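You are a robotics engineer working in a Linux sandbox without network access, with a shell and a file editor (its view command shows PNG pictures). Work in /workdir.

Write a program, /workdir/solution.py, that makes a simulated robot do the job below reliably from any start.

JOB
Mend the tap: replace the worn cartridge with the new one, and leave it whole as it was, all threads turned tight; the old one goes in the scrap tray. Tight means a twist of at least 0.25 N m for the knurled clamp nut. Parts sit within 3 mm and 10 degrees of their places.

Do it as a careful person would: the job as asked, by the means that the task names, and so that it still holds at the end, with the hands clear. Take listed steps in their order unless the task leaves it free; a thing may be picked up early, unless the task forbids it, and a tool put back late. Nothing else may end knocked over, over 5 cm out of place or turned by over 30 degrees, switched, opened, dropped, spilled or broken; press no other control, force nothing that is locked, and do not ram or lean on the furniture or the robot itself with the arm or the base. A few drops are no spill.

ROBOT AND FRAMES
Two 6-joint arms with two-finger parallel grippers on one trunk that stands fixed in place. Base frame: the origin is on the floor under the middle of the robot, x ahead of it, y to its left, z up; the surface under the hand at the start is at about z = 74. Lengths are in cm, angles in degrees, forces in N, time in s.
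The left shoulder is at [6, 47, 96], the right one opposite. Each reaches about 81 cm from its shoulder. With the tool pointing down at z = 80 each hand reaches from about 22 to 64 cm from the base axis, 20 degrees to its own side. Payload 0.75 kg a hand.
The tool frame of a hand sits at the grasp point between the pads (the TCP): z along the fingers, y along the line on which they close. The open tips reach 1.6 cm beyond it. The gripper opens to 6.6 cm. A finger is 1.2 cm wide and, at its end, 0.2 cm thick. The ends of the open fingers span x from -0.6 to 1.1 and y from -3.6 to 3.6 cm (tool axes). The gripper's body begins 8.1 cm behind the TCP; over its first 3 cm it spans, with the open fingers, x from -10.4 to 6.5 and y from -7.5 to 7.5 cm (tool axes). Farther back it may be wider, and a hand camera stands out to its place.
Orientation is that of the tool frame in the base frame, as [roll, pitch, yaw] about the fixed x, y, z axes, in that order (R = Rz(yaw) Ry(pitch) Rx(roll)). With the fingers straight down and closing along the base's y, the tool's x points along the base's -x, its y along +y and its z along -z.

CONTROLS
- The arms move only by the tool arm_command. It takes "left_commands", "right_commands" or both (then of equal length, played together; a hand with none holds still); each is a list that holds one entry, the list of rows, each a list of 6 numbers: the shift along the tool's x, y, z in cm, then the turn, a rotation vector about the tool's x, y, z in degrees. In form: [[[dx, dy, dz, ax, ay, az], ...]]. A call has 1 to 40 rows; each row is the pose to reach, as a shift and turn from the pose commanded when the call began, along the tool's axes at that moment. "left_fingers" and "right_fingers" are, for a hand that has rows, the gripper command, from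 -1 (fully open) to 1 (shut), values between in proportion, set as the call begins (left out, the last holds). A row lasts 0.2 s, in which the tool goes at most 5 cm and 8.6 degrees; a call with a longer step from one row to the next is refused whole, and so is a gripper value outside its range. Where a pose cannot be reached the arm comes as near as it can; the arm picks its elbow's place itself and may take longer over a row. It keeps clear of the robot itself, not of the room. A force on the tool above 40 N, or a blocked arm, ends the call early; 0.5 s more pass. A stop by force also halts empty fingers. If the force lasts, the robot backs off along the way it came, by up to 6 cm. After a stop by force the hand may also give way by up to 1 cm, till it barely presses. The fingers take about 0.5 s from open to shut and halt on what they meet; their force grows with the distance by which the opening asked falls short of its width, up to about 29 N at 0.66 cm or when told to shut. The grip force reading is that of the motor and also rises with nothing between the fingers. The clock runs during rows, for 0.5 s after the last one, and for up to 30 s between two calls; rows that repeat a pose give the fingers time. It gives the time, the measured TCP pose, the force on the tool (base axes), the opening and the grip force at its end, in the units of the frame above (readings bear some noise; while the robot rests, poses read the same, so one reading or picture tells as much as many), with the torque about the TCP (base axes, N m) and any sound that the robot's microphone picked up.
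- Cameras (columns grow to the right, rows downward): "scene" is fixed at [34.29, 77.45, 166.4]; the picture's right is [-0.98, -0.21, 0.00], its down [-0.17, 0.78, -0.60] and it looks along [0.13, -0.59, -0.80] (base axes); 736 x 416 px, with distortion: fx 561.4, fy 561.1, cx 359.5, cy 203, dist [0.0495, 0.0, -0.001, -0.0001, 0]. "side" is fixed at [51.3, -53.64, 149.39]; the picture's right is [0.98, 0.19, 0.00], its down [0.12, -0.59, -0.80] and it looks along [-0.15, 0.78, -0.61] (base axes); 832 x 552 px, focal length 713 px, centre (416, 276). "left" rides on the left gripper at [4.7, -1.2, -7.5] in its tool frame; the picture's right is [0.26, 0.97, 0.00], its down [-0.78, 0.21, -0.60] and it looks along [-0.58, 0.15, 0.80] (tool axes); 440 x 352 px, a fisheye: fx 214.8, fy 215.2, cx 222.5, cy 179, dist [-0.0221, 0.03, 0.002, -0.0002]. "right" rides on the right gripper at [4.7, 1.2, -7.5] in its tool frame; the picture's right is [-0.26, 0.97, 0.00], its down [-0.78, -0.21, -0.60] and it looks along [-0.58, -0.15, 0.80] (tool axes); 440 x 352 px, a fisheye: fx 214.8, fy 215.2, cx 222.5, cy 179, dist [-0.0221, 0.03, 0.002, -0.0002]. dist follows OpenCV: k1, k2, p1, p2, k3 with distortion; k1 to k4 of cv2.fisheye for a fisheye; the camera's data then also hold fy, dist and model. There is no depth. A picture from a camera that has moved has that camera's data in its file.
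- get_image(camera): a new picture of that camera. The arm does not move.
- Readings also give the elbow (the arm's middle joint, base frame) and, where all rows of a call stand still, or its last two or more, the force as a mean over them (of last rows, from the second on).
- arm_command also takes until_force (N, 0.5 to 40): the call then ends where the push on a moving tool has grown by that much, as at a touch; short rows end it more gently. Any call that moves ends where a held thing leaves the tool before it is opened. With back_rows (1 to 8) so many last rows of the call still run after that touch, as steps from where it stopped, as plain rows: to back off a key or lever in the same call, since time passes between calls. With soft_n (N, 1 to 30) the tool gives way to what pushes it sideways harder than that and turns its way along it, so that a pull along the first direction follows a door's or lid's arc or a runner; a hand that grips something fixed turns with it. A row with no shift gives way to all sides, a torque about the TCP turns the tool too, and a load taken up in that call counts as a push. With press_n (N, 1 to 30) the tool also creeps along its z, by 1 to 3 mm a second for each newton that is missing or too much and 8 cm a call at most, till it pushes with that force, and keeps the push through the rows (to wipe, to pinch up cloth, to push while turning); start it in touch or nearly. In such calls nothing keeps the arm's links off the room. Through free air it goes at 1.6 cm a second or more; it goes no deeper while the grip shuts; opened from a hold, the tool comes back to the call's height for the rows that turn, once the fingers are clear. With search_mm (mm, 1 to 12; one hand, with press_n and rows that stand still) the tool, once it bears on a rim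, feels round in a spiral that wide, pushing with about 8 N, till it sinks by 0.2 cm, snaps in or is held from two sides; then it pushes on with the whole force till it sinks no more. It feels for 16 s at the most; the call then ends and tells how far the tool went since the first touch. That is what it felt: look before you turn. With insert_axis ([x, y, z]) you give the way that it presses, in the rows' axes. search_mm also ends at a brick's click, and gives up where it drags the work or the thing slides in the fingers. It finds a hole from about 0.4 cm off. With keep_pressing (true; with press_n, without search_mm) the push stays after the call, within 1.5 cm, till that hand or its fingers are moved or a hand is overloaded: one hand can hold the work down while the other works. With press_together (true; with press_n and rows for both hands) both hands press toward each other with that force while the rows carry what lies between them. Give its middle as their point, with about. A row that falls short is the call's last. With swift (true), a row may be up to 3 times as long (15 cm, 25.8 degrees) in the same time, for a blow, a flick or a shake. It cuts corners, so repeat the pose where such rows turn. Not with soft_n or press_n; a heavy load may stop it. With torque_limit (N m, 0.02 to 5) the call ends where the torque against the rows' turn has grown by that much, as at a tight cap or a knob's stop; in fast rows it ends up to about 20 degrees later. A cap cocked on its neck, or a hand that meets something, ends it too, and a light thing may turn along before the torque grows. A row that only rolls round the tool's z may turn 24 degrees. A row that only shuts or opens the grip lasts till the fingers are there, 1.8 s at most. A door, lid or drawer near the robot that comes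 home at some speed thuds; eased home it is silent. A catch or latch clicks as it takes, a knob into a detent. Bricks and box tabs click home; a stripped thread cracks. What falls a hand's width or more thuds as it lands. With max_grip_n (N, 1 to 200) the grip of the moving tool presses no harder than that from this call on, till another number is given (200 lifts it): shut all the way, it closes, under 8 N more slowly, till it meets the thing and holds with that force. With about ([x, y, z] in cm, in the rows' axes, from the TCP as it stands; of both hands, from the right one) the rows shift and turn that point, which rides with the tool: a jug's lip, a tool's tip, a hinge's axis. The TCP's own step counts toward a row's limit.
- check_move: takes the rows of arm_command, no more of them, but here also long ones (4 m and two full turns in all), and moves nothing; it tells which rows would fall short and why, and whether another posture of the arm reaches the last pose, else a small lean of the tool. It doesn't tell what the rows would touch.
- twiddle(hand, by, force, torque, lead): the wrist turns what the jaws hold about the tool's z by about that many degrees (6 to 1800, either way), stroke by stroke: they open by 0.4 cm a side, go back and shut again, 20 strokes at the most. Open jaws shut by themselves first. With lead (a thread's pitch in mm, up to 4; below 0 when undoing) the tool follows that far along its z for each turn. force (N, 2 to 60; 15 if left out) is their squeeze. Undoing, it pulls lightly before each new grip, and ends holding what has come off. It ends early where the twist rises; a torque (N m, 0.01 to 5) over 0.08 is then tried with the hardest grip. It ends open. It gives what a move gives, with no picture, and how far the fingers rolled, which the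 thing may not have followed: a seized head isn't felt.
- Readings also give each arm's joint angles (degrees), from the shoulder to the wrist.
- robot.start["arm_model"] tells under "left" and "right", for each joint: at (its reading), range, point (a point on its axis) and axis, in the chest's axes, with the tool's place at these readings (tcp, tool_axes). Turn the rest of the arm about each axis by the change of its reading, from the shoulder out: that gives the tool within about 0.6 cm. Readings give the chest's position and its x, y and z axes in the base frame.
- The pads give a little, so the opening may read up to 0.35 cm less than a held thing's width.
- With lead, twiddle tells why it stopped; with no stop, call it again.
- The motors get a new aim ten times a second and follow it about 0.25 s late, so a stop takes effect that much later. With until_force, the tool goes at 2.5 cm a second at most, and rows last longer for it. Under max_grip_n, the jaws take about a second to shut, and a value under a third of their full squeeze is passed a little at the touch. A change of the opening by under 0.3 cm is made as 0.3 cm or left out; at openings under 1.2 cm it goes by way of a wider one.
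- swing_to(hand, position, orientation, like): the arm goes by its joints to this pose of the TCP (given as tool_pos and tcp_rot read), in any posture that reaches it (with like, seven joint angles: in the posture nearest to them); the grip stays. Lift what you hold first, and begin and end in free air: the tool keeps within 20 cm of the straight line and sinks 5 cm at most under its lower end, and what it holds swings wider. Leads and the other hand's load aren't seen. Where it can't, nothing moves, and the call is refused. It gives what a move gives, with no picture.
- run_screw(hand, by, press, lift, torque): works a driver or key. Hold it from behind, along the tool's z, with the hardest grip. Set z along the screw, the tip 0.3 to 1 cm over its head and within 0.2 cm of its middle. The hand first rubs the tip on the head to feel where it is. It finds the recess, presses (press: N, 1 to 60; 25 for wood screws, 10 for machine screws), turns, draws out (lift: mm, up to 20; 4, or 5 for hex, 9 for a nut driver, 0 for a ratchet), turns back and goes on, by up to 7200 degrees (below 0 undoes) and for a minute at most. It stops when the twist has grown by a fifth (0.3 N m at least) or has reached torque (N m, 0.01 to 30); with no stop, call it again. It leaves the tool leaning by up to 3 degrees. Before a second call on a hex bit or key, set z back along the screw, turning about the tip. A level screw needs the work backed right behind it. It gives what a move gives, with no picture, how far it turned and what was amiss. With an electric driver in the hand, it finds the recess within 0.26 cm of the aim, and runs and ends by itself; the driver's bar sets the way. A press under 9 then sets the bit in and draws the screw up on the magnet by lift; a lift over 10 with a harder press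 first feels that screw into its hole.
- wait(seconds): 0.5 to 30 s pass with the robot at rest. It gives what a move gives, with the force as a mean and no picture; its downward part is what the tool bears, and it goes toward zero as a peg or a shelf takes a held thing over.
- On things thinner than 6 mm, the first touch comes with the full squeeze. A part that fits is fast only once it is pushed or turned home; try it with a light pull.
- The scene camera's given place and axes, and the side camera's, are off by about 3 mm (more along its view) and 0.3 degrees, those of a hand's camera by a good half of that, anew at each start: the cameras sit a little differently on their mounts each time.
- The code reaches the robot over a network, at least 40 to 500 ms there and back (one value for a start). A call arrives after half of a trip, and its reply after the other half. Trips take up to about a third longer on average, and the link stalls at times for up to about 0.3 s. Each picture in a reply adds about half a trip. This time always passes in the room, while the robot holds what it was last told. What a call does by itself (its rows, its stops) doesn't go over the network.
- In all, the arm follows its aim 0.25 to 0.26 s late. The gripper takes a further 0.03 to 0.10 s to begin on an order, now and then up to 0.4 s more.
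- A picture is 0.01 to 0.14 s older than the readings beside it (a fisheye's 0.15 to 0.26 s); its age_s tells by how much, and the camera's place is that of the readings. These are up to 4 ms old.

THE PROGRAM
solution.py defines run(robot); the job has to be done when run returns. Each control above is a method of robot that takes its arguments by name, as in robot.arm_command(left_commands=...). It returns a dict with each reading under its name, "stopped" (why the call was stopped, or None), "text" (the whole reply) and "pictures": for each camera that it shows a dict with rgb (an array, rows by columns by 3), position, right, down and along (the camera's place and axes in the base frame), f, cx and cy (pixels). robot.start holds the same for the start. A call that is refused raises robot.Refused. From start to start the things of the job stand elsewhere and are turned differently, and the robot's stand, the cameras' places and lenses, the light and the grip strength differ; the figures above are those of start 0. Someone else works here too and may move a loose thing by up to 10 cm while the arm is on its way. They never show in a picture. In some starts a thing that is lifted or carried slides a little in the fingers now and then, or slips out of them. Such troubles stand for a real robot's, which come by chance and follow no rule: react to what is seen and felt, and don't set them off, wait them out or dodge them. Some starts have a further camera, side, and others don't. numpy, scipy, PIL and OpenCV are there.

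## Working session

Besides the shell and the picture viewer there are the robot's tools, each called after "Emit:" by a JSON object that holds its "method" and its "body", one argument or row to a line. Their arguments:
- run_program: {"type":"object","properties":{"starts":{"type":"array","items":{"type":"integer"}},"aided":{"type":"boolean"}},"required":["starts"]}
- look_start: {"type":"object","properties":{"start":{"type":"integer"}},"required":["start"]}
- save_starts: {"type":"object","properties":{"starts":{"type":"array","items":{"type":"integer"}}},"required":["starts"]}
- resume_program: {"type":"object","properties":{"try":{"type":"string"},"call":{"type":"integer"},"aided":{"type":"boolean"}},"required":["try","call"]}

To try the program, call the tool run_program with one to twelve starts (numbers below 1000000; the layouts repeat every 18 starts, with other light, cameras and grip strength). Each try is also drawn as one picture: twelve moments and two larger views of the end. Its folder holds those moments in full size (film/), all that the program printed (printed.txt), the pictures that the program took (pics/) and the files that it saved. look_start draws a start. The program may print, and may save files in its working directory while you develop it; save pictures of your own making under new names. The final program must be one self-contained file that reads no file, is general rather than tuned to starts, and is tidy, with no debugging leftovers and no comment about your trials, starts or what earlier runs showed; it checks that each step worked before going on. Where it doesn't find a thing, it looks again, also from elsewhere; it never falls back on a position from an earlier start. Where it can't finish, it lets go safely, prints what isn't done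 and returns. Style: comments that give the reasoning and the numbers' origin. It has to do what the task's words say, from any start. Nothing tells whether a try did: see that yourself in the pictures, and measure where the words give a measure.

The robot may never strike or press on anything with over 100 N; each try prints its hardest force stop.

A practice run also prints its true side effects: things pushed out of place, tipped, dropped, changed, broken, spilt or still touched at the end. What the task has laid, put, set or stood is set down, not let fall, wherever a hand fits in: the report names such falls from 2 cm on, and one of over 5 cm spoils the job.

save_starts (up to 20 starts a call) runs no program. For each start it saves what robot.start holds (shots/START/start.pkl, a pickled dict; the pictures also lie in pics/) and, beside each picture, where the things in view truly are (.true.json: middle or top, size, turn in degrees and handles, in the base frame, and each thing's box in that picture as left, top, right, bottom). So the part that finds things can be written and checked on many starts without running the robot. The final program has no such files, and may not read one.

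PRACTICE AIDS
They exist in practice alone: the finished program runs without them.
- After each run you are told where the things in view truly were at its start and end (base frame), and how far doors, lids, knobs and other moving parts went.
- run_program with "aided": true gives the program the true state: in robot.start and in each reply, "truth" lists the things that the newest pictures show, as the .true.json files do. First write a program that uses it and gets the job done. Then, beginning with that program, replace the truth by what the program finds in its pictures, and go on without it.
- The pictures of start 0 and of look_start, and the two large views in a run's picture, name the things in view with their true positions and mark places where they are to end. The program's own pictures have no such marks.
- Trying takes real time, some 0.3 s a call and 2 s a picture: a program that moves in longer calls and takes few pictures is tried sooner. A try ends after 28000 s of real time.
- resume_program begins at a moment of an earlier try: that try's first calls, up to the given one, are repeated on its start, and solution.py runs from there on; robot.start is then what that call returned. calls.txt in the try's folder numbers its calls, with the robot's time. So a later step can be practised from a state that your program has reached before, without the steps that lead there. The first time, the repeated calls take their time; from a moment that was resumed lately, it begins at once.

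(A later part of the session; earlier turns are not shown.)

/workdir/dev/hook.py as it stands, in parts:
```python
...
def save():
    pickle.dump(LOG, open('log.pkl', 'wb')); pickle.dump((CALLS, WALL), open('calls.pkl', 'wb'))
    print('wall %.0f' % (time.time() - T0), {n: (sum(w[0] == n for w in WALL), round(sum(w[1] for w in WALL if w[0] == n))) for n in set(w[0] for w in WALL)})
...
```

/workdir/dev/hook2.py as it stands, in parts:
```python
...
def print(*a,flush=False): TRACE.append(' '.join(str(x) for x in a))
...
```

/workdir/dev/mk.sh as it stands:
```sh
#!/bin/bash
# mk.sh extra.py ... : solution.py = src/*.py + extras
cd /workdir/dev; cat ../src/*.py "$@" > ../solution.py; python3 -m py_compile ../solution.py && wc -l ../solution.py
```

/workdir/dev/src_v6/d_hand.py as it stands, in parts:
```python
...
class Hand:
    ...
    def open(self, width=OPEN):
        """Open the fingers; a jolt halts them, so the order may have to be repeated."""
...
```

```bash
cd /workdir; grep get_image runs/037_start53/calls.txt | tr '\n' ';' | cut -c1-1800; echo; python3 - <<'E'
from PIL import Image, ImageDraw
import glob
fs=sorted(glob.glob('runs/037_start53/pics/*_left.png'))
sel=[f for f in fs if 255<=int(f.split('/')[-1][:3])<=310]
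W=Image.new('RGB',(440*4,352*((len(sel)+3)//4)))
for i,f in enumerate(sel):
    im=Image.open(f).convert('RGB'); ImageDraw.Draw(im).text((5,5),f.split('/')[-1],fill=(255,255,0)); W.paste(im,(440*(i%4),352*(i//4)))
W.save('v/a.png'); print(len(sel))
E
```

```text
3 12.4 s get_image;5 19.8 s get_image;8 25.1 s get_image;11 32.5 s get_image;15 39.8 s get_image;18 46.8 s get_image;22 55.2 s get_image;32 73.4 s get_image;38 87.2 s get_image;42 96.8 s get_image;54 119.5 s get_image;60 134.3 s get_image;64 145.1 s get_image;66 150.7 s get_image;99 232.6 s get_image;105 246.3 s get_image;109 257.1 s get_image;120 278.9 s get_image;126 293.2 s get_image;130 303.3 s get_image;141 325.0 s get_image;147 339.1 s get_image;152 360.3 s get_image;159 370.2 s get_image;166 385.6 s get_image;172 398.2 s get_image;177 417.6 s get_image;181 427.9 s get_image;186 439.0 s get_image;193 449.3 s get_image;199 463.4 s get_image;216 496.4 s get_image;220 506.7 s get_image;228 517.8 s get_image;232 523.4 s get_image;234 527.7 s get_image;237 534.1 s get_image;244 543.4 s get_image;250 558.0 s get_image;260 575.0 s get_image;264 585.7 s get_image;271 595.1 s get_image;277 609.7 s get_image;286 624.3 s get_image;288 627.3 s get_image;329 719.6 s get_image;333 730.4 s get_image;341 741.2 s get_image;347 755.5 s get_image;360 780.1 s get_image;364 790.0 s get_image;371 799.3 s get_image;376 810.6 s get_image;394 843.4 s get_image;

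10
```

View /workdir/v/a.png

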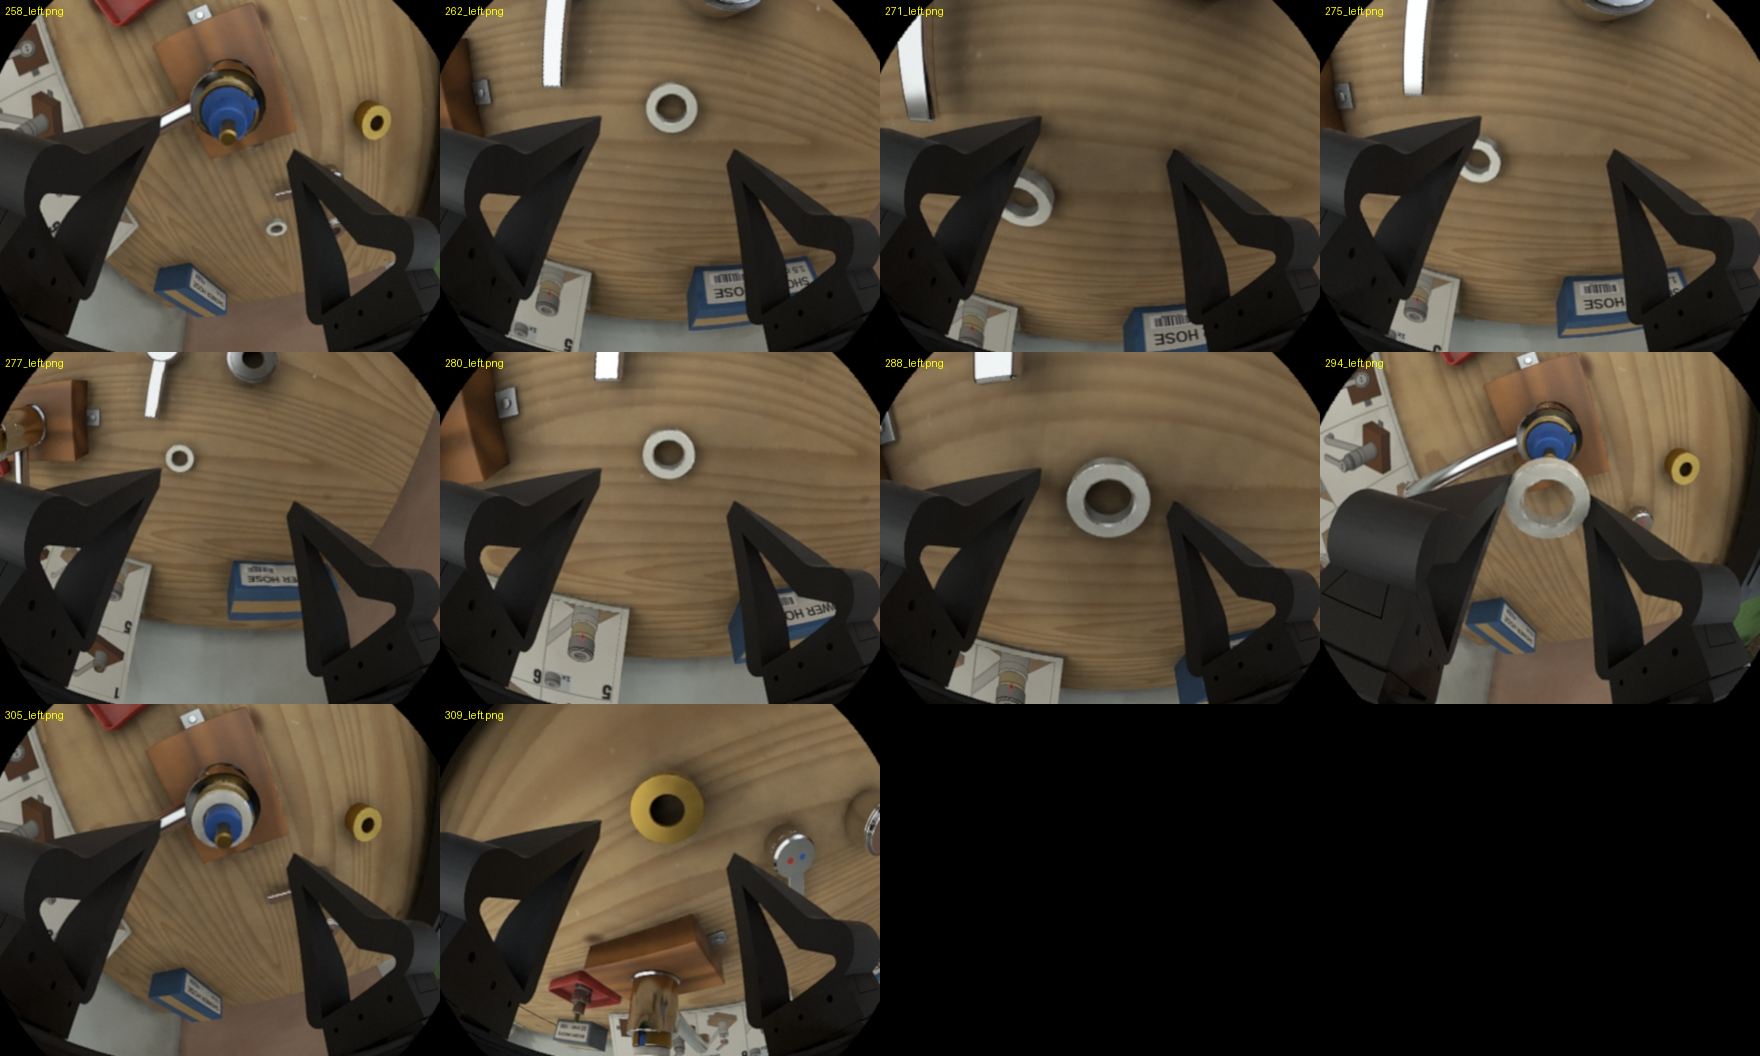

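```bash
cd /workdir; cat > dev/sheet.py <<'E'
import sys,glob
from PIL import Image, ImageDraw
run,a,b=sys.argv[1],int(sys.argv[2]),int(sys.argv[3]); out=sys.argv[4] if len(sys.argv)>4 else 'v/a.png'
fs=sorted(glob.glob(f'/workdir/runs/{run}/pics/*_left.png')+glob.glob(f'/workdir/runs/{run}/pics/*_right.png'))
sel=[f for f in fs if a<=int(f.split('/')[-1].split('_')[0])<=b]
n=6; w,h=330,264
W=Image.new('RGB',(w*n,h*((len(sel)+n-1)//n)))
for i,f in enumerate(sel):
    im=Image.open(f).convert('RGB').resize((w,h),Image.LANCZOS); ImageDraw.Draw(im).text((5,5),f.split('/')[-1],fill=(255,255,0)); W.paste(im,(w*(i%n),h*(i//n)))
W.save('/workdir/'+out); print(len(sel))
E
python3 dev/sheet.py 037_start57 175 700 v/a.png; python3 dev/sheet.py 037_start49 270 700 v/b.png
```

```text
44
29
```

View /workdir/v/a.png

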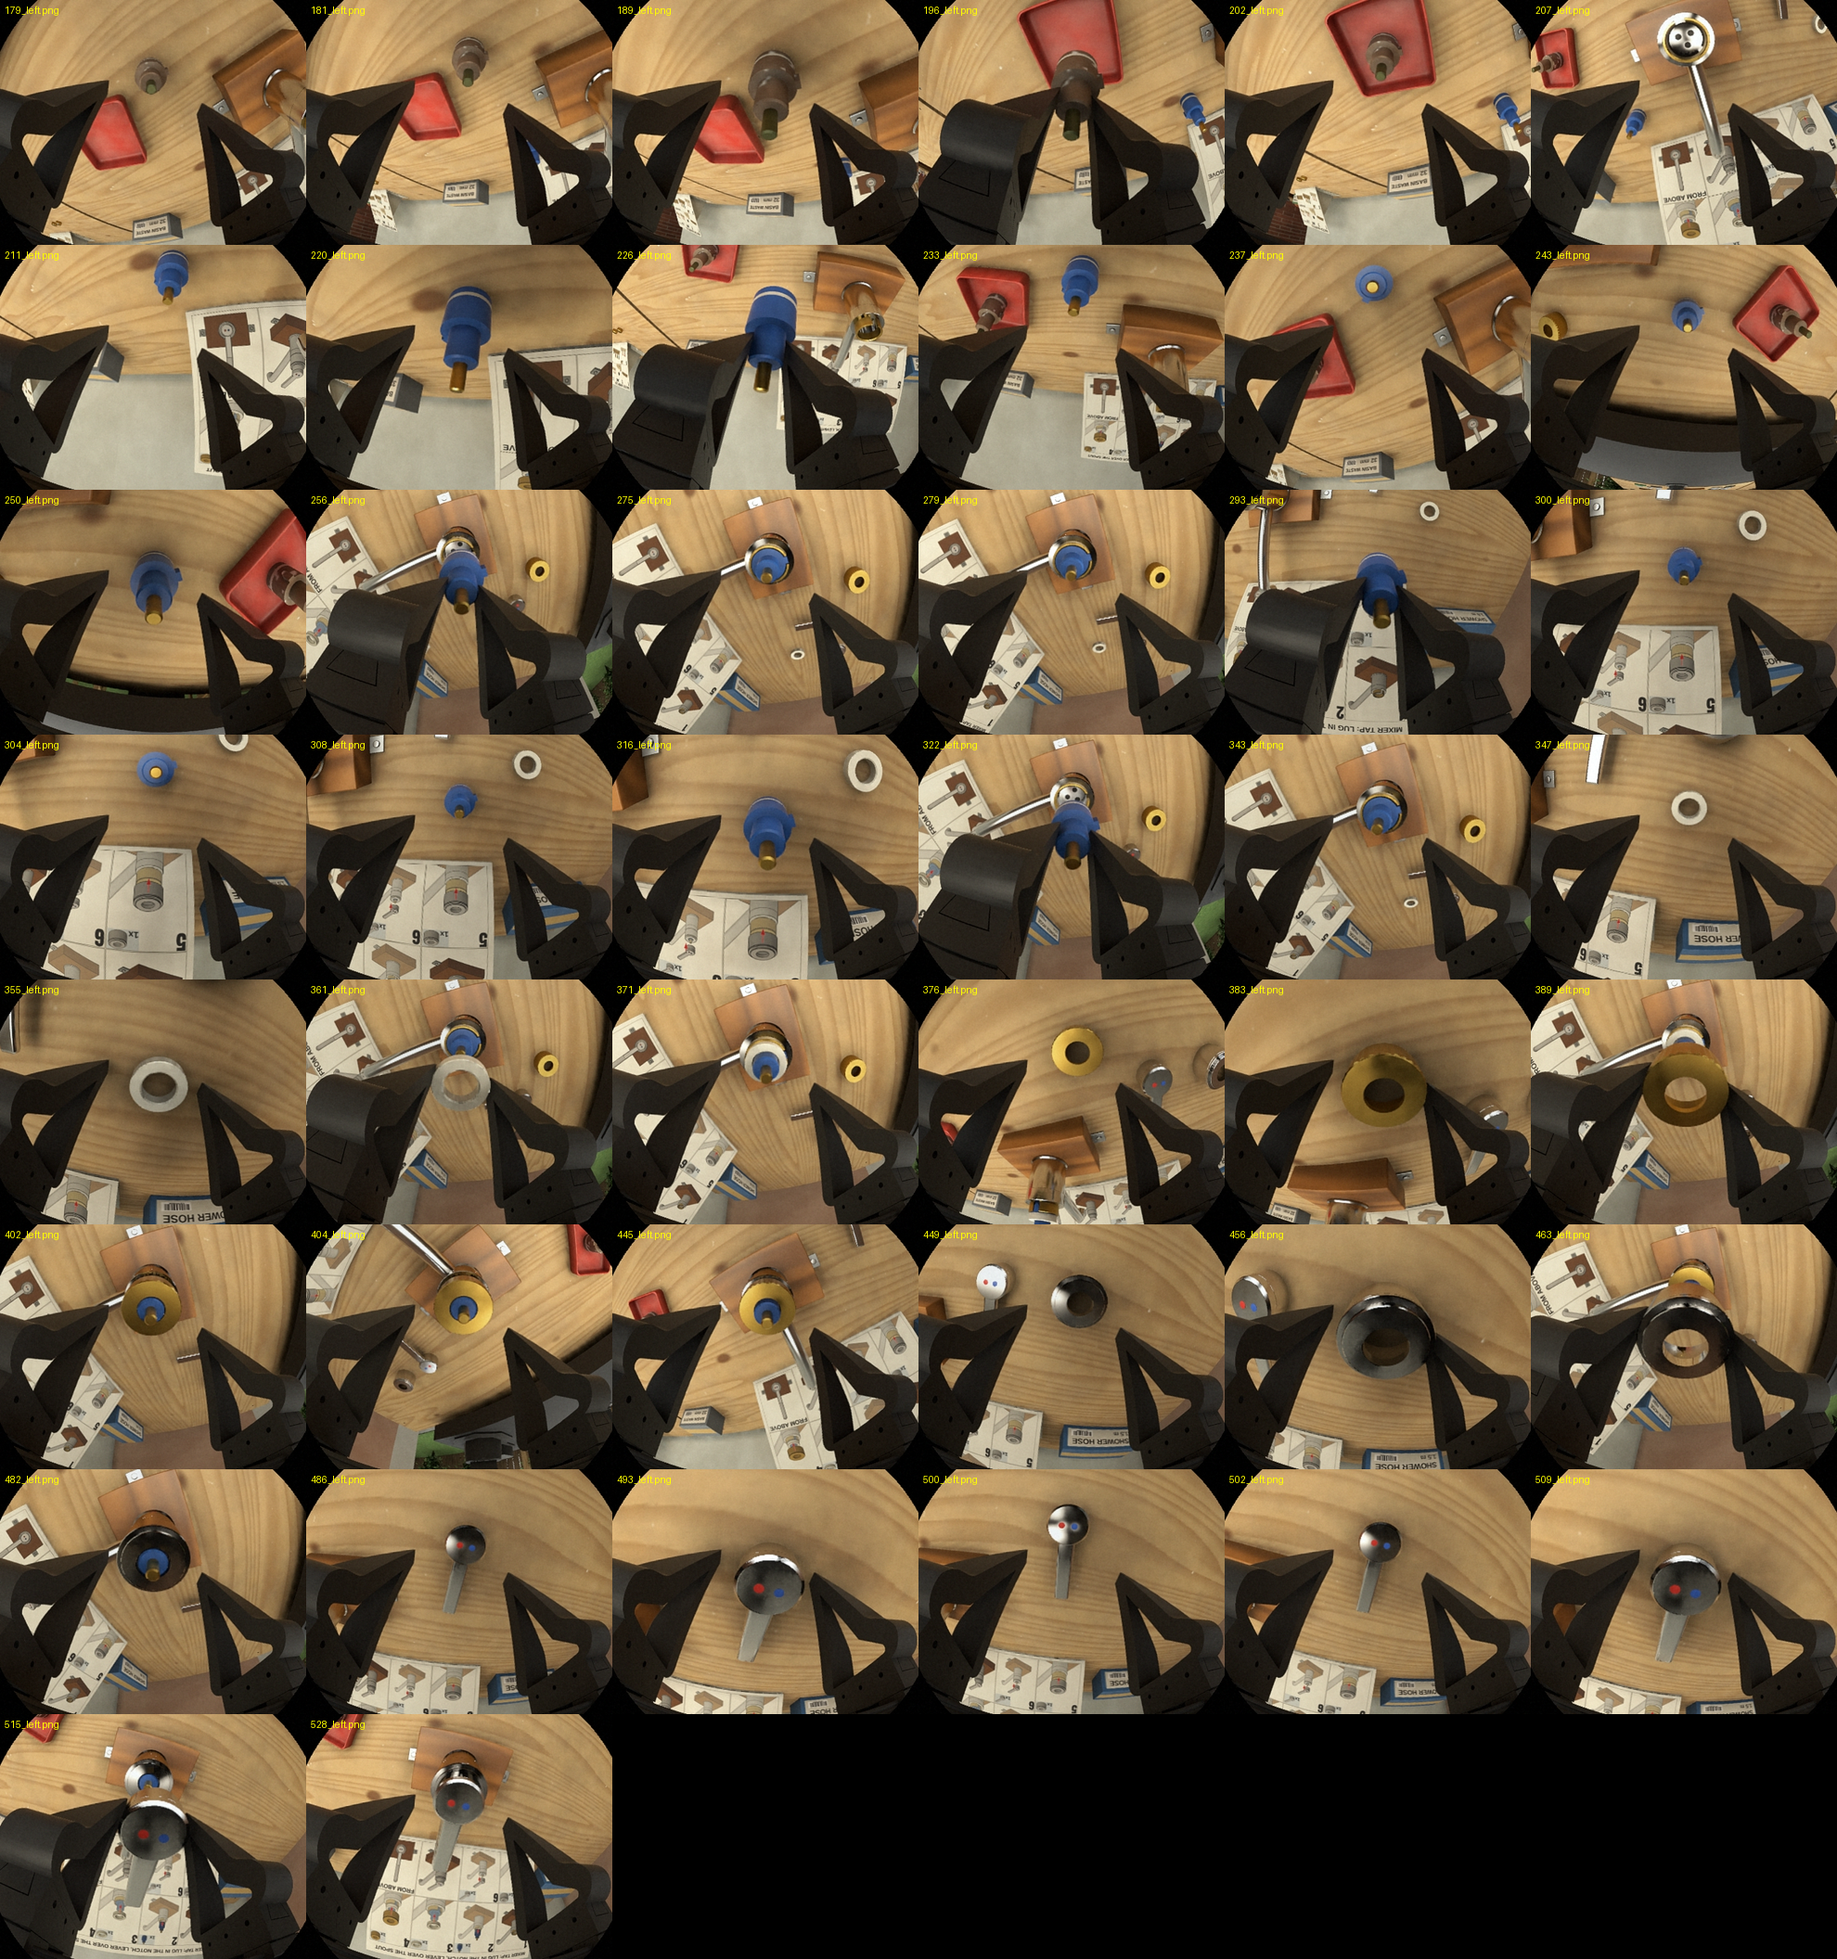

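View /workdir/v/b.png

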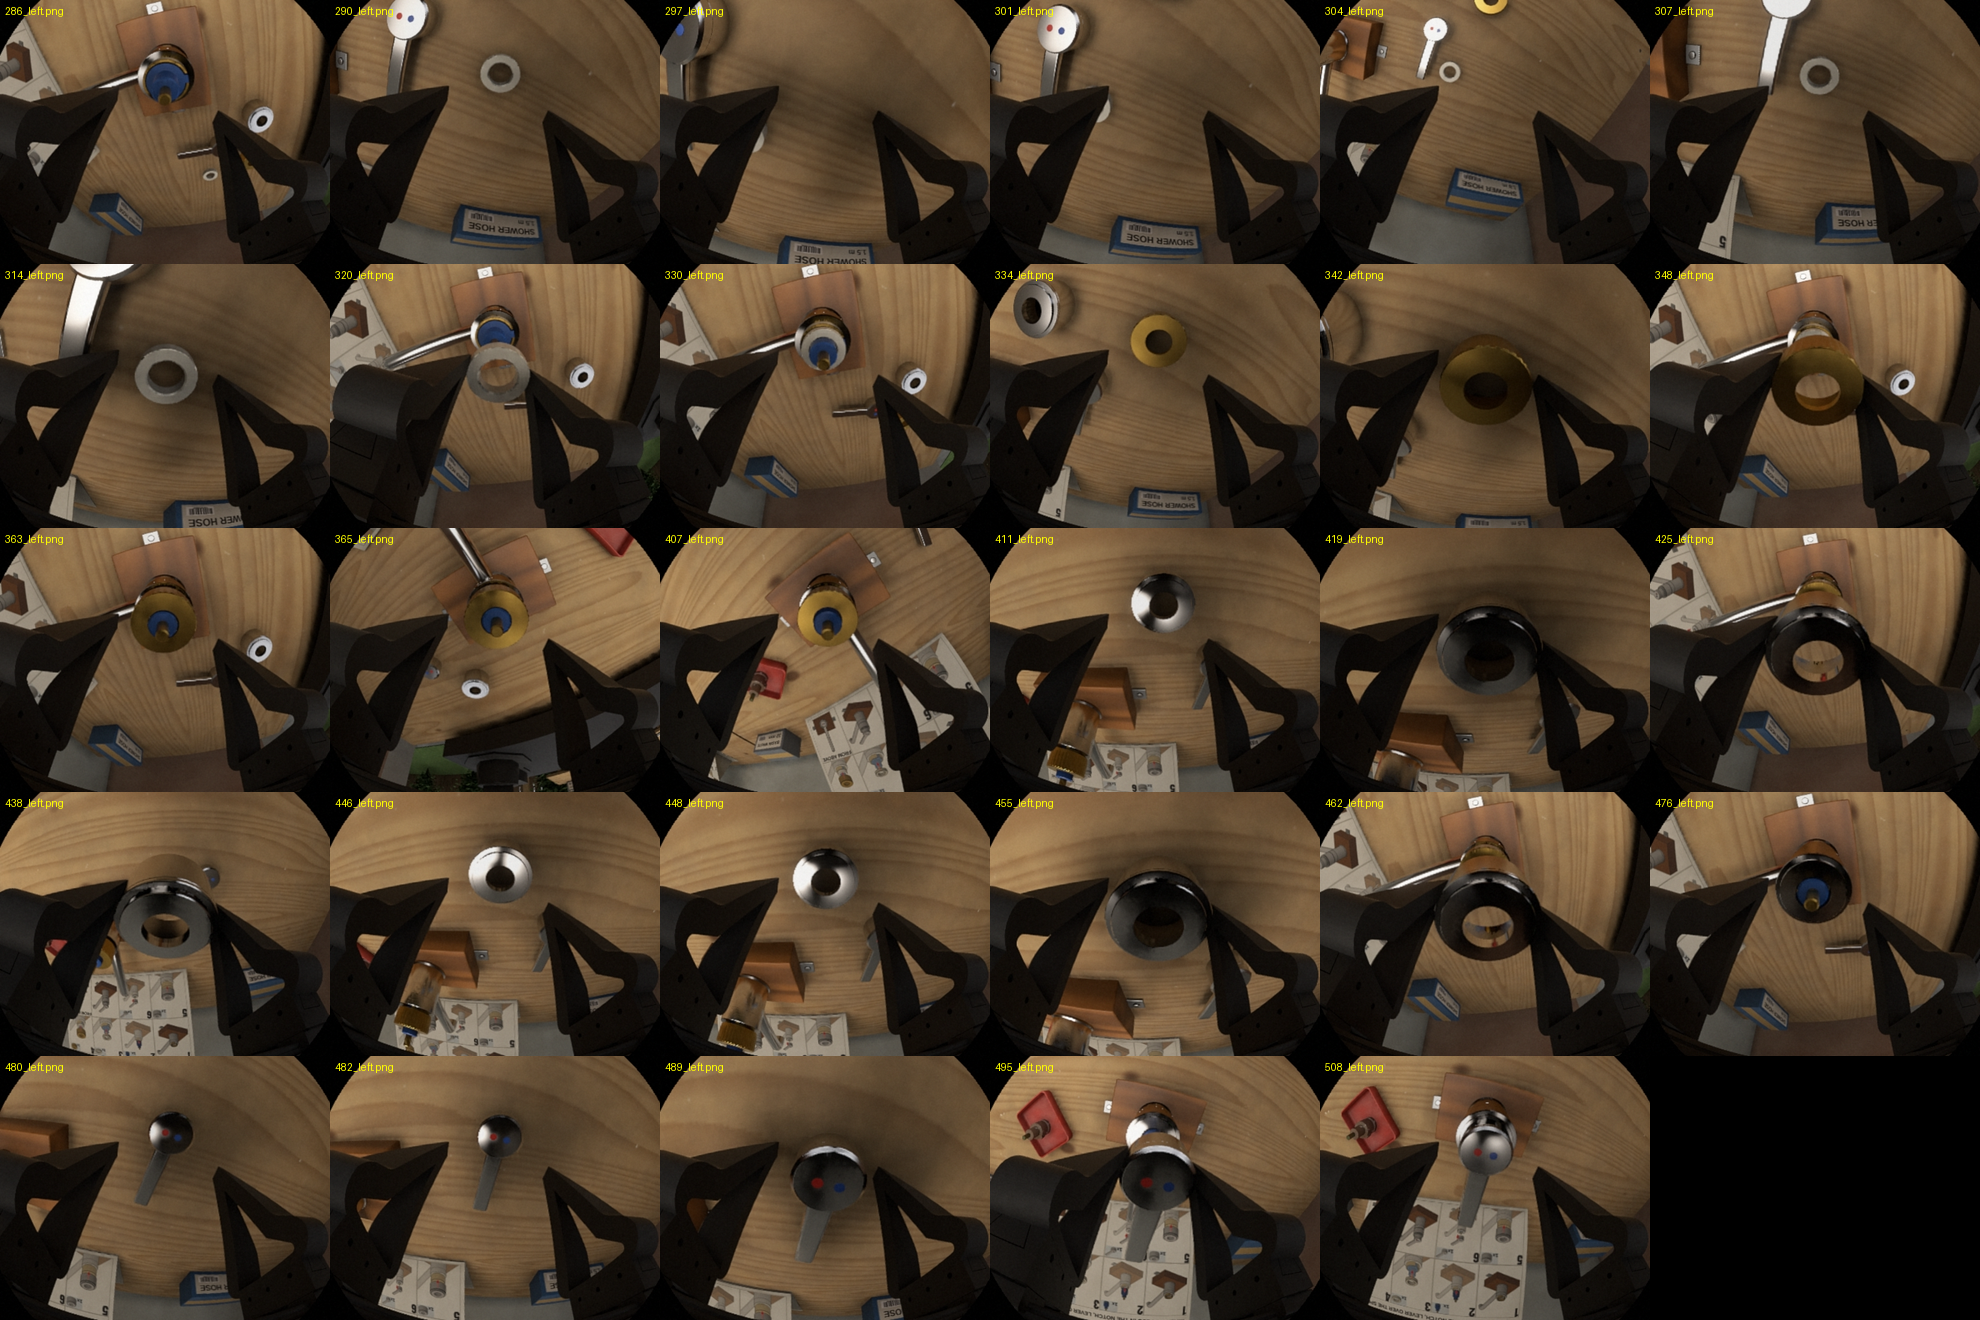

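```bash
cd /workdir; dev/mk.sh; cmp solution.py dev/solution_037.py && echo same; for s in 49 53 54 55 57; do echo "== $s"; grep -A40 "> screw_on" runs/038_start$s/trace.txt | grep "roll\|check_seat\|fit .* clamp" | tail -9 | cut -c1-120; done; cat dev/hook3.py
```

```text
1705 ../solution.py
same
== 49
    roll -319.6 -> -318.9 Mz 0.01 p [48.97 25.48 87.29] F [-0.7  0.3  0. ] w 4.94
    roll -319.7 -> -192.7 Mz -0.15 p [49.03 25.46 87.16] F [ 0.5 -0.5  0.9] w 4.91
    roll -3.0 -> 0.0 Mz 0.32 p [49.01 25.46 87.16] F [ 5.5 -3.  -9.3] w 4.86
    roll -1.6 -> -0.1 Mz 0.5 p [49.01 25.46 87.17] F [ 5.4 -3.5 -8.3] w 4.86
    roll -1.0 -> -0.7 Mz 0.58 p [49.   25.48 87.17] F [ 7.  -4.5 -6.3] w 4.86
> check_seat clamp nut n 334 t 655 wall 908
    fit 44 clamp nu q 0.85 [49.12 25.49 85.59] d [ 0.05 -0.03 -0.48] tilt 0.1 yaw -73.1 T [49.0, 25.0] y-30 t0 z85.5
> check_seat shroud n 365 t 704 wall 977
> check_seat lever n 394 t 749 wall 1038
== 53
    roll -1.6 -> -1.7 Mz 0.4 p [48.8  15.96 86.94] F [-5.   4.9 -4. ] w 4.73
    roll -1.2 -> -0.9 Mz 0.38 p [48.81 15.99 86.94] F [-4.9  4.9 -4.8] w 4.71
    roll -1.3 -> -1.0 Mz 0.41 p [48.82 16.04 86.93] F [1.  0.8 0.6] w 4.71
    roll -1.1 -> -0.6 Mz 0.49 p [48.81 16.06 86.94] F [-5.7  4.9 -4.8] w 4.71
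    roll -1.0 -> -1.0 Mz 0.52 p [48.81 16.09 86.95] F [-6.2  5.6 -6.8] w 4.71
> check_seat clamp nut n 319 t 743 wall 973
    fit 40 clamp nu q 0.78 [48.91 15.2  85.6 ] d [ 0.05 -0.05 -0.44] tilt 0.5 yaw -63.9 T [49.0, 15.0] y-4 t0 z85.5
> check_seat shroud n 350 t 802 wall 1054
> check_seat lever n 380 t 858 wall 1138
== 54
    roll -319.8 -> -319.1 Mz 0.1 p [48.65 25.48 87.2 ] F [-3.5  1.   4. ] w 4.88
    roll -319.7 -> -175.7 Mz -0.14 p [48.95 25.46 87.1 ] F [ 0.3 -0.1  1.8] w 4.95
    roll -3.0 -> 0.0 Mz 0.34 p [48.95 25.45 87.12] F [ 4.3 -2.1 -3.8] w 4.88
    roll -1.5 -> 0.0 Mz 0.48 p [48.94 25.45 87.12] F [ 5.4 -3.2 -4.1] w 4.88
    roll -1.0 -> -0.6 Mz 0.55 p [48.94 25.46 87.13] F [ 5.2 -3.  -6.1] w 4.88
> check_seat clamp nut n 302 t 630 wall 832
    fit 41 clamp nu q 0.79 [49.01 25.43 85.61] d [ 0.03  0.01 -0.51] tilt 0.2 yaw -68.7 T [49.0, 25.0] y6 t0 z85.5
> check_seat shroud n 333 t 685 wall 910
> check_seat lever n 363 t 736 wall 977
== 55
    roll -2.1 -> -1.3 Mz 0.35 p [54.7  21.51 87.1 ] F [ 2.1 -1.2 -3.5] w 4.78
    roll -1.5 -> -2.1 Mz 0.24 p [54.74 21.59 87.11] F [ 3.4 -2.2  0. ] w 4.75
    roll -2.1 -> -2.1 Mz 0.25 p [54.71 21.67 87.12] F [-2.4  3.  -9.5] w 4.74
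    roll -2.1 -> -1.3 Mz 0.42 p [54.73 21.69 87.11] F [-1.8  1.4 -5. ] w 4.72
    roll -1.1 -> -0.5 Mz 0.45 p [54.74 21.69 87.11] F [ 1.5  0.1 -2.2] w 4.72
    roll -1.0 -> -0.9 Mz 0.54 p [54.76 21.71 87.1 ] F [ 1.8 -1.6 -1.1] w 4.72
> check_seat clamp nut n 392 t 753 wall 1001
    fit 48 clamp nu q 0.83 [54.98 20.93 85.58] d [ 0.06 -0.06 -0.57] tilt 0.5 yaw -66.8 T [54.0, 20.0] y-22 t0 z85.5
> check_seat shroud n 426 t 809 wall 1086
== 57
    roll -319.9 -> -319.5 Mz -0.01 p [48.85 19.88 87.29] F [ 2.7 -1.5  1.4] w 4.97
    roll -319.7 -> -319.3 Mz 0.07 p [48.8  19.88 87.19] F [-0.6 -0.1  1.1] w 4.97
    roll -320.0 -> -168.0 Mz -0.21 p [48.98 19.81 87.12] F [-1.2  0.5  0.4] w 4.97
    roll -3.0 -> 0.0 Mz 0.21 p [48.96 19.81 87.13] F [ 2.2 -1.7 -9.9] w 4.9
    roll -2.3 -> -0.5 Mz 0.53 p [48.97 19.82 87.14] F [ 2.9 -1.9 -5.6] w 4.9
> check_seat clamp nut n 324 t 593 wall 814
    fit 43 clamp nu q 0.76 [48.97 19.72 85.53] d [ 0.04  0.01 -0.47] tilt 0.2 yaw -66.7 T [49.0, 20.0] y-13 t0 z85.5
> check_seat shroud n 359 t 662 wall 936
> check_seat lever n 393 t 715 wall 999

# breakaway torque of the nut, as built and after my tightening
def breakaway(J,tag):
    h=J.left; old=TAG[0]; TAG[0]='x'; h.roll(-8); f=h.moment[2]; h.roll(8); f2=h.moment[2]; h.shut(); w0=h.wrist; out=[]
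    for i in range(12):
        h.roll(0.6); out.append('%.1f:%.2f'%(h.wrist-w0,h.moment[2]))
        if h.wrist-w0>3.5: break
    print('    BREAK',tag,'free cw %.2f ccw %.2f'%(f,f2),' '.join(out)); TAG[0]=old
_reach=Job.reach_round_nut
def reach(self,wrist):
    _reach(self,wrist)
    if wrist<0: breakaway(self,'as built'); self.left.relax(); self.left.open()
Job.reach_round_nut=reach
_screw=Job.screw_on
def screw(self):
    _screw(self); breakaway(self,'mine'); self.left.relax(); self.left.open(); _screw(self)
Job.screw_on=screw
```

Emit:
{"method": "run_program", "body": {
  "starts": [58,59,60,61,62,63,64,65,66,67,68,69]
}}

```text
start 58: the program ran to its end; ended at 772 s after 400 calls; force stops 1, the hardest at 40 N; side effects: none; picture: runs/039_start58/film.png
truly, at the start (base frame, cm): new cartridge middle [39.7, -3.1, 77.6], turned 104.0 degrees; chrome shroud middle [49.0, 15.0, 87.0], turned -90.0 degrees; tap lever middle [52.6, 15.0, 90.2], turned -90.0 degrees; mixer scrap top [52.0, -6.2, 74.4], turned 140.0 degrees; scrap tray middle [52.0, -6.2, 75.2], turned 140.0 degrees
truly, at the end (base frame, cm): new cartridge middle [48.9, 15.0, 86.9], turned -89.0 degrees; chrome shroud middle [49.0, 15.0, 87.0], turned -90.0 degrees; tap lever middle [52.6, 15.0, 90.2], turned -90.0 degrees; worn cartridge middle [52.7, -5.5, 78.0], turned 142.0 degrees; mixer scrap top [52.0, -6.2, 74.4], turned 140.0 degrees
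The tap is mended, and the worn cartridge is in the scrap tray.

start 59: the program ran to its end; ended at 766 s after 400 calls; force stops 0; side effects: none; picture: runs/039_start59/film.png
truly, at the start (base frame, cm): new cartridge middle [58.1, -3.1, 77.6], turned 28.0 degrees; chrome shroud middle [49.0, 15.0, 87.0], turned -90.0 degrees; tap lever middle [52.6, 15.0, 90.2], turned -90.0 degrees; mixer scrap top [52.5, -20.4, 74.4], turned -103.0 degrees; scrap tray middle [52.5, -20.4, 75.2], turned -103.0 degrees
truly, at the end (base frame, cm): new cartridge middle [48.9, 15.0, 86.9], turned -90.0 degrees; chrome shroud middle [49.0, 15.0, 87.0], turned -89.0 degrees; tap lever middle [52.5, 15.0, 90.2], turned -90.0 degrees; worn cartridge middle [53.3, -19.8, 78.0], turned 132.0 degrees; mixer scrap top [52.5, -20.4, 74.4], turned -103.0 degrees
The tap is mended, and the worn cartridge is in the scrap tray.

start 60: the program ran to its end; ended at 741 s after 400 calls; force stops 0; side effects: none; picture: runs/039_start60/film.png
truly, at the start (base frame, cm): new cartridge middle [54.3, 4.8, 77.6], turned -84.0 degrees; chrome shroud middle [49.0, 25.0, 87.0], turned -90.0 degrees; tap lever middle [52.6, 25.0, 90.2], turned -90.0 degrees; mixer scrap top [45.3, -6.5, 74.4], turned -152.0 degrees; scrap tray middle [45.3, -6.5, 75.2], turned -152.0 degrees
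truly, at the end (base frame, cm): new cartridge middle [48.9, 25.0, 86.9], turned -90.0 degrees; chrome shroud middle [49.0, 25.0, 87.0], turned -91.0 degrees; tap lever middle [52.6, 24.9, 90.2], turned -91.0 degrees; worn cartridge middle [43.9, -7.1, 78.0], turned 148.0 degrees; mixer scrap top [45.3, -6.5, 74.4], turned -152.0 degrees
The tap is mended, and the worn cartridge is in the scrap tray.

start 61: the program ran to its end; ended at 856 s after 439 calls; force stops 0; side effects: none; picture: runs/039_start61/film.png
truly, at the start (base frame, cm): new cartridge middle [47.9, -4.9, 77.6], turned -100.0 degrees; chrome shroud middle [49.0, 15.0, 87.0], turned -90.0 degrees; tap lever middle [52.6, 15.0, 90.2], turned -90.0 degrees; mixer scrap top [51.0, -17.6, 74.4], turned -101.0 degrees; scrap tray middle [51.0, -17.6, 75.2], turned -101.0 degrees
truly, at the end (base frame, cm): new cartridge middle [48.9, 15.0, 86.9], turned -89.0 degrees; chrome shroud middle [49.0, 15.0, 87.0], turned -86.0 degrees; tap lever middle [52.6, 15.0, 90.2], turned -90.0 degrees; worn cartridge middle [51.6, -17.1, 78.0], turned 135.0 degrees; mixer scrap top [51.0, -17.6, 74.4], turned -101.0 degrees
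the pressure ring did not find its way in; trying again
The tap is mended, and the worn cartridge is in the scrap tray.

start 62: the program ran to its end; ended at 767 s after 378 calls; force stops 0; side effects: none; picture: runs/039_start62/film.png
truly, at the start (base frame, cm): new cartridge middle [35.1, -2.9, 77.6], turned -114.0 degrees; chrome shroud middle [49.0, 15.0, 87.0], turned -90.0 degrees; tap lever middle [52.6, 15.0, 90.2], turned -90.0 degrees; mixer scrap top [63.5, -9.2, 74.4], turned -120.0 degrees
truly, at the end (base frame, cm): new cartridge middle [48.9, 15.0, 86.9], turned -91.0 degrees; knurled clamp nut middle [49.0, 15.0, 86.8], turned -5.0 degrees; chrome shroud middle [40.6, 42.9, 75.9], turned 132.0 degrees; tap lever middle [44.4, 32.9, 75.3], turned -90.0 degrees; worn cartridge middle [64.7, -8.5, 78.0], turned 130.0 degrees; mixer scrap top [63.5, -9.2, 74.4], turned -120.0 degrees
the shroud slipped; trying again
the shroud slipped; trying again
the shroud did not find its way in; trying again
Stopped: the shroud was not found.  Not done: fitting the shroud, fitting the lever.

start 63: the program ran to its end; ended at 2064 s after 1104 calls; force stops 0; side effects: none; picture: runs/039_start63/film.png
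truly, at the start (base frame, cm): new cartridge middle [46.9, -19.4, 77.6], turned -151.0 degrees; chrome shroud middle [49.0, 15.0, 87.0], turned -90.0 degrees; tap lever middle [52.6, 15.0, 90.2], turned -90.0 degrees; mixer scrap top [49.6, -5.9, 74.4], turned 120.0 degrees; scrap tray middle [49.6, -5.9, 75.2], turned 120.0 degrees
truly, at the end (base frame, cm): new cartridge middle [48.9, 15.0, 86.9], turned -92.0 degrees; knurled clamp nut middle [49.0, 15.0, 86.8], turned 69.0 degrees; chrome shroud middle [33.9, 40.2, 75.9], turned -158.0 degrees; tap lever middle [45.3, 35.2, 75.3], turned -82.0 degrees; worn cartridge middle [50.3, -5.3, 78.0], turned 143.0 degrees; mixer scrap top [49.6, -5.9, 74.4], turned 120.0 degrees
the clamp nut does not sit right; trying again
the clamp nut does not sit right; trying again
the clamp nut does not sit right; trying again
the clamp nut does not sit right; trying again
the clamp nut does not sit right; trying again
the clamp nut does not sit right; trying again
the clamp nut does not sit right; trying again
the clamp nut does not sit right; trying again
Stopped: the clamp nut could not be handled.  Not done: fitting the clamp nut, fitting the shroud, fitting the lever.

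start 64: the program ran to its end; ended at 853 s after 423 calls; force stops 0; side effects: none; picture: runs/039_start64/film.png
truly, at the start (base frame, cm): new cartridge middle [55.1, -5.8, 77.6], turned -132.0 degrees; chrome shroud middle [49.0, 15.0, 87.0], turned -90.0 degrees; tap lever middle [52.6, 15.0, 90.2], turned -90.0 degrees; mixer scrap top [54.4, -19.0, 74.4], turned -94.0 degrees
truly, at the end (base frame, cm): new cartridge middle [48.9, 15.0, 86.9], turned -90.0 degrees; chrome shroud middle [49.0, 15.0, 87.0], turned -90.0 degrees; tap lever middle [52.6, 14.9, 90.2], turned -91.0 degrees; worn cartridge middle [54.7, -18.4, 78.0], turned 131.0 degrees; mixer scrap top [54.4, -19.0, 74.4], turned -94.0 degrees
the clamp nut slipped; trying again
the lever is not between the fingers; trying again
The tap is mended, and the worn cartridge is in the scrap tray.

start 65: the program ran to its end; ended at 908 s after 471 calls; force stops 1, the hardest at 40 N; side effects: none; picture: runs/039_start65/film.png
truly, at the start (base frame, cm): new cartridge middle [58.3, 11.7, 77.6], turned -111.0 degrees; chrome shroud middle [49.0, 25.0, 87.0], turned -90.0 degrees; tap lever middle [52.6, 25.0, 90.2], turned -90.0 degrees; mixer scrap top [47.0, -2.1, 74.4], turned -79.0 degrees; scrap tray middle [47.0, -2.1, 75.2], turned -79.0 degrees
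truly, at the end (base frame, cm): new cartridge middle [48.9, 25.0, 86.9], turned -89.0 degrees; chrome shroud middle [49.0, 25.0, 87.0], turned -94.0 degrees; tap lever middle [52.6, 25.0, 90.2], turned -90.0 degrees; worn cartridge middle [47.3, -1.9, 78.0], turned 147.0 degrees; mixer scrap top [47.0, -2.1, 74.4], turned -79.0 degrees
the pressure ring slipped; trying again
the pressure ring slipped; trying again
the new cartridge does not sit right; trying again
The tap is mended, and the worn cartridge is in the scrap tray.

start 66: the program ran to its end; ended at 763 s after 407 calls; force stops 1, the hardest at 40 N; side effects: none; picture: runs/039_start66/film.png
truly, at the start (base frame, cm): new cartridge middle [35.8, -1.0, 77.6], turned 3.0 degrees; chrome shroud middle [49.0, 25.0, 87.0], turned -90.0 degrees; tap lever middle [52.6, 25.0, 90.2], turned -90.0 degrees; mixer scrap top [53.5, 7.1, 74.4], turned -39.0 degrees; scrap tray middle [53.5, 7.1, 75.2], turned -39.0 degrees
truly, at the end (base frame, cm): new cartridge middle [48.9, 25.0, 86.9], turned -89.0 degrees; chrome shroud middle [49.0, 25.0, 87.0], turned -93.0 degrees; tap lever middle [52.6, 25.0, 90.2], turned -90.0 degrees; worn cartridge middle [51.8, 8.8, 78.0], turned 173.0 degrees; mixer scrap top [53.5, 7.1, 74.4], turned -39.0 degrees
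something was in the way of the lever; trying again
the lever slipped; trying again
The tap is mended, and the worn cartridge is in the scrap tray.

start 67: the program ran to its end; ended at 701 s after 413 calls; force stops 0; side effects: none; picture: runs/039_start67/film.png
truly, at the start (base frame, cm): new cartridge middle [41.4, 0.0, 77.6], turned -100.0 degrees; chrome shroud middle [49.0, 25.0, 87.0], turned -90.0 degrees; tap lever middle [52.6, 25.0, 90.2], turned -90.0 degrees; mixer scrap top [54.1, 2.0, 74.4], turned -145.0 degrees; scrap tray middle [54.1, 2.0, 75.2], turned -145.0 degrees
truly, at the end (base frame, cm): new cartridge middle [48.9, 25.0, 86.9], turned -90.0 degrees; chrome shroud middle [49.0, 25.0, 87.0], turned -92.0 degrees; tap lever middle [52.6, 25.0, 90.2], turned -90.0 degrees; worn cartridge middle [54.8, 1.9, 78.0], turned 138.0 degrees; mixer scrap top [54.1, 2.0, 74.4], turned -145.0 degrees
the lever slipped; trying again
The tap is mended, and the worn cartridge is in the scrap tray.

start 68: the program ran to its end; ended at 688 s after 366 calls; force stops 0; side effects: none; picture: runs/039_start68/film.png
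truly, at the start (base frame, cm): new cartridge middle [42.0, 5.2, 77.6], turned 106.0 degrees; chrome shroud middle [49.0, 20.0, 87.0], turned -90.0 degrees; tap lever middle [52.6, 20.0, 90.2], turned -90.0 degrees; mixer scrap top [56.3, 1.4, 74.4], turned -34.0 degrees; scrap tray middle [56.3, 1.4, 75.2], turned -34.0 degrees
truly, at the end (base frame, cm): new cartridge middle [48.9, 20.0, 86.9], turned -90.0 degrees; chrome shroud middle [49.0, 20.0, 87.0], turned -96.0 degrees; tap lever middle [52.6, 20.0, 90.2], turned -90.0 degrees; worn cartridge middle [57.3, 0.9, 78.0], turned 141.0 degrees; mixer scrap top [56.3, 1.4, 74.4], turned -34.0 degrees
The tap is mended, and the worn cartridge is in the scrap tray.

start 69: the program ran to its end; ended at 676 s after 368 calls; force stops 0; side effects: none; picture: runs/039_start69/film.png
truly, at the start (base frame, cm): new cartridge middle [40.1, 6.0, 77.6], turned 96.0 degrees; chrome shroud middle [54.0, 25.0, 87.0], turned -90.0 degrees; tap lever middle [57.6, 25.0, 90.2], turned -90.0 degrees; mixer scrap top [52.1, 4.1, 74.4], turned 174.0 degrees; scrap tray middle [52.1, 4.1, 75.2], turned 174.0 degrees
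truly, at the end (base frame, cm): new cartridge middle [53.9, 25.0, 86.9], turned -87.0 degrees; chrome shroud middle [54.0, 25.0, 87.0], turned -94.0 degrees; tap lever middle [57.5, 24.9, 90.2], turned -91.0 degrees; worn cartridge middle [52.7, 3.6, 78.0], turned 160.0 degrees; mixer scrap top [52.1, 4.1, 74.4], turned 174.0 degrees
The tap is mended, and the worn cartridge is in the scrap tray.
```

```bash
cd /workdir; python3 dev/sheet.py 039_start62 20 700 v/a.png; ls runs/039_start63/pics | grep png | tr '\n' ' '; grep -n "40 N\|stop" runs/039_start58/calls.txt runs/039_start65/calls.txt runs/039_start66/calls.txt | head
```

```text
56
000_left.png 000_right.png 000_scene.png 000_side.png 005_scene.png 008_left.png 011_left.png 015_left.png 020_left.png 024_left.png 029_left.png 044_left.png 051_left.png 056_left.png 073_left.png 083_left.png 088_left.png 090_left.png 1003_left.png 1005_left.png 1012_left.png 1018_left.png 1028_left.png 1030_left.png 1063_left.png 1069_left.png 1071_left.png 1105_left.png 1112_left.png 1114_left.png 1121_left.png 1127_left.png 1136_left.png 1138_left.png 1171_left.png 130_left.png 137_left.png 142_left.png 155_left.png 162_left.png 166_left.png 180_left.png 186_left.png 192_right.png 200_right.png 207_right.png 216_right.png 222_left.png 228_right.png 235_right.png 240_right.png 247_right.png 253_left.png 257_left.png 265_left.png 271_left.png 288_left.png 292_left.png 299_left.png 306_left.png 321_left.png 325_left.png 332_left.png 339_left.png 348_left.png 350_left.png 385_left.png 391_left.png 394_left.png 430_left.png 436_left.png 438_left.png 445_left.png 451_left.png 465_left.png 467_left.png 501_left.png 507_left.png 509_left.png 544_left.png 551_left.png 553_left.png 560_left.png 566_left.png 578_left.png 580_left.png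 616_left.png 622_left.png 624_left.png 658_left.png 664_left.png 666_left.png 673_left.png 680_left.png 689_left.png 691_left.png 726_left.png 732_left.png 734_left.png 769_left.png 775_left.png 777_left.png 784_left.png 791_left.png 805_left.png 807_left.png 841_left.png 847_left.png 849_left.png 883_left.png 891_left.png 893_left.png 900_left.png 906_left.png 919_left.png 921_left.png 953_left.png 960_left.png 962_left.png 996_left.png 
```

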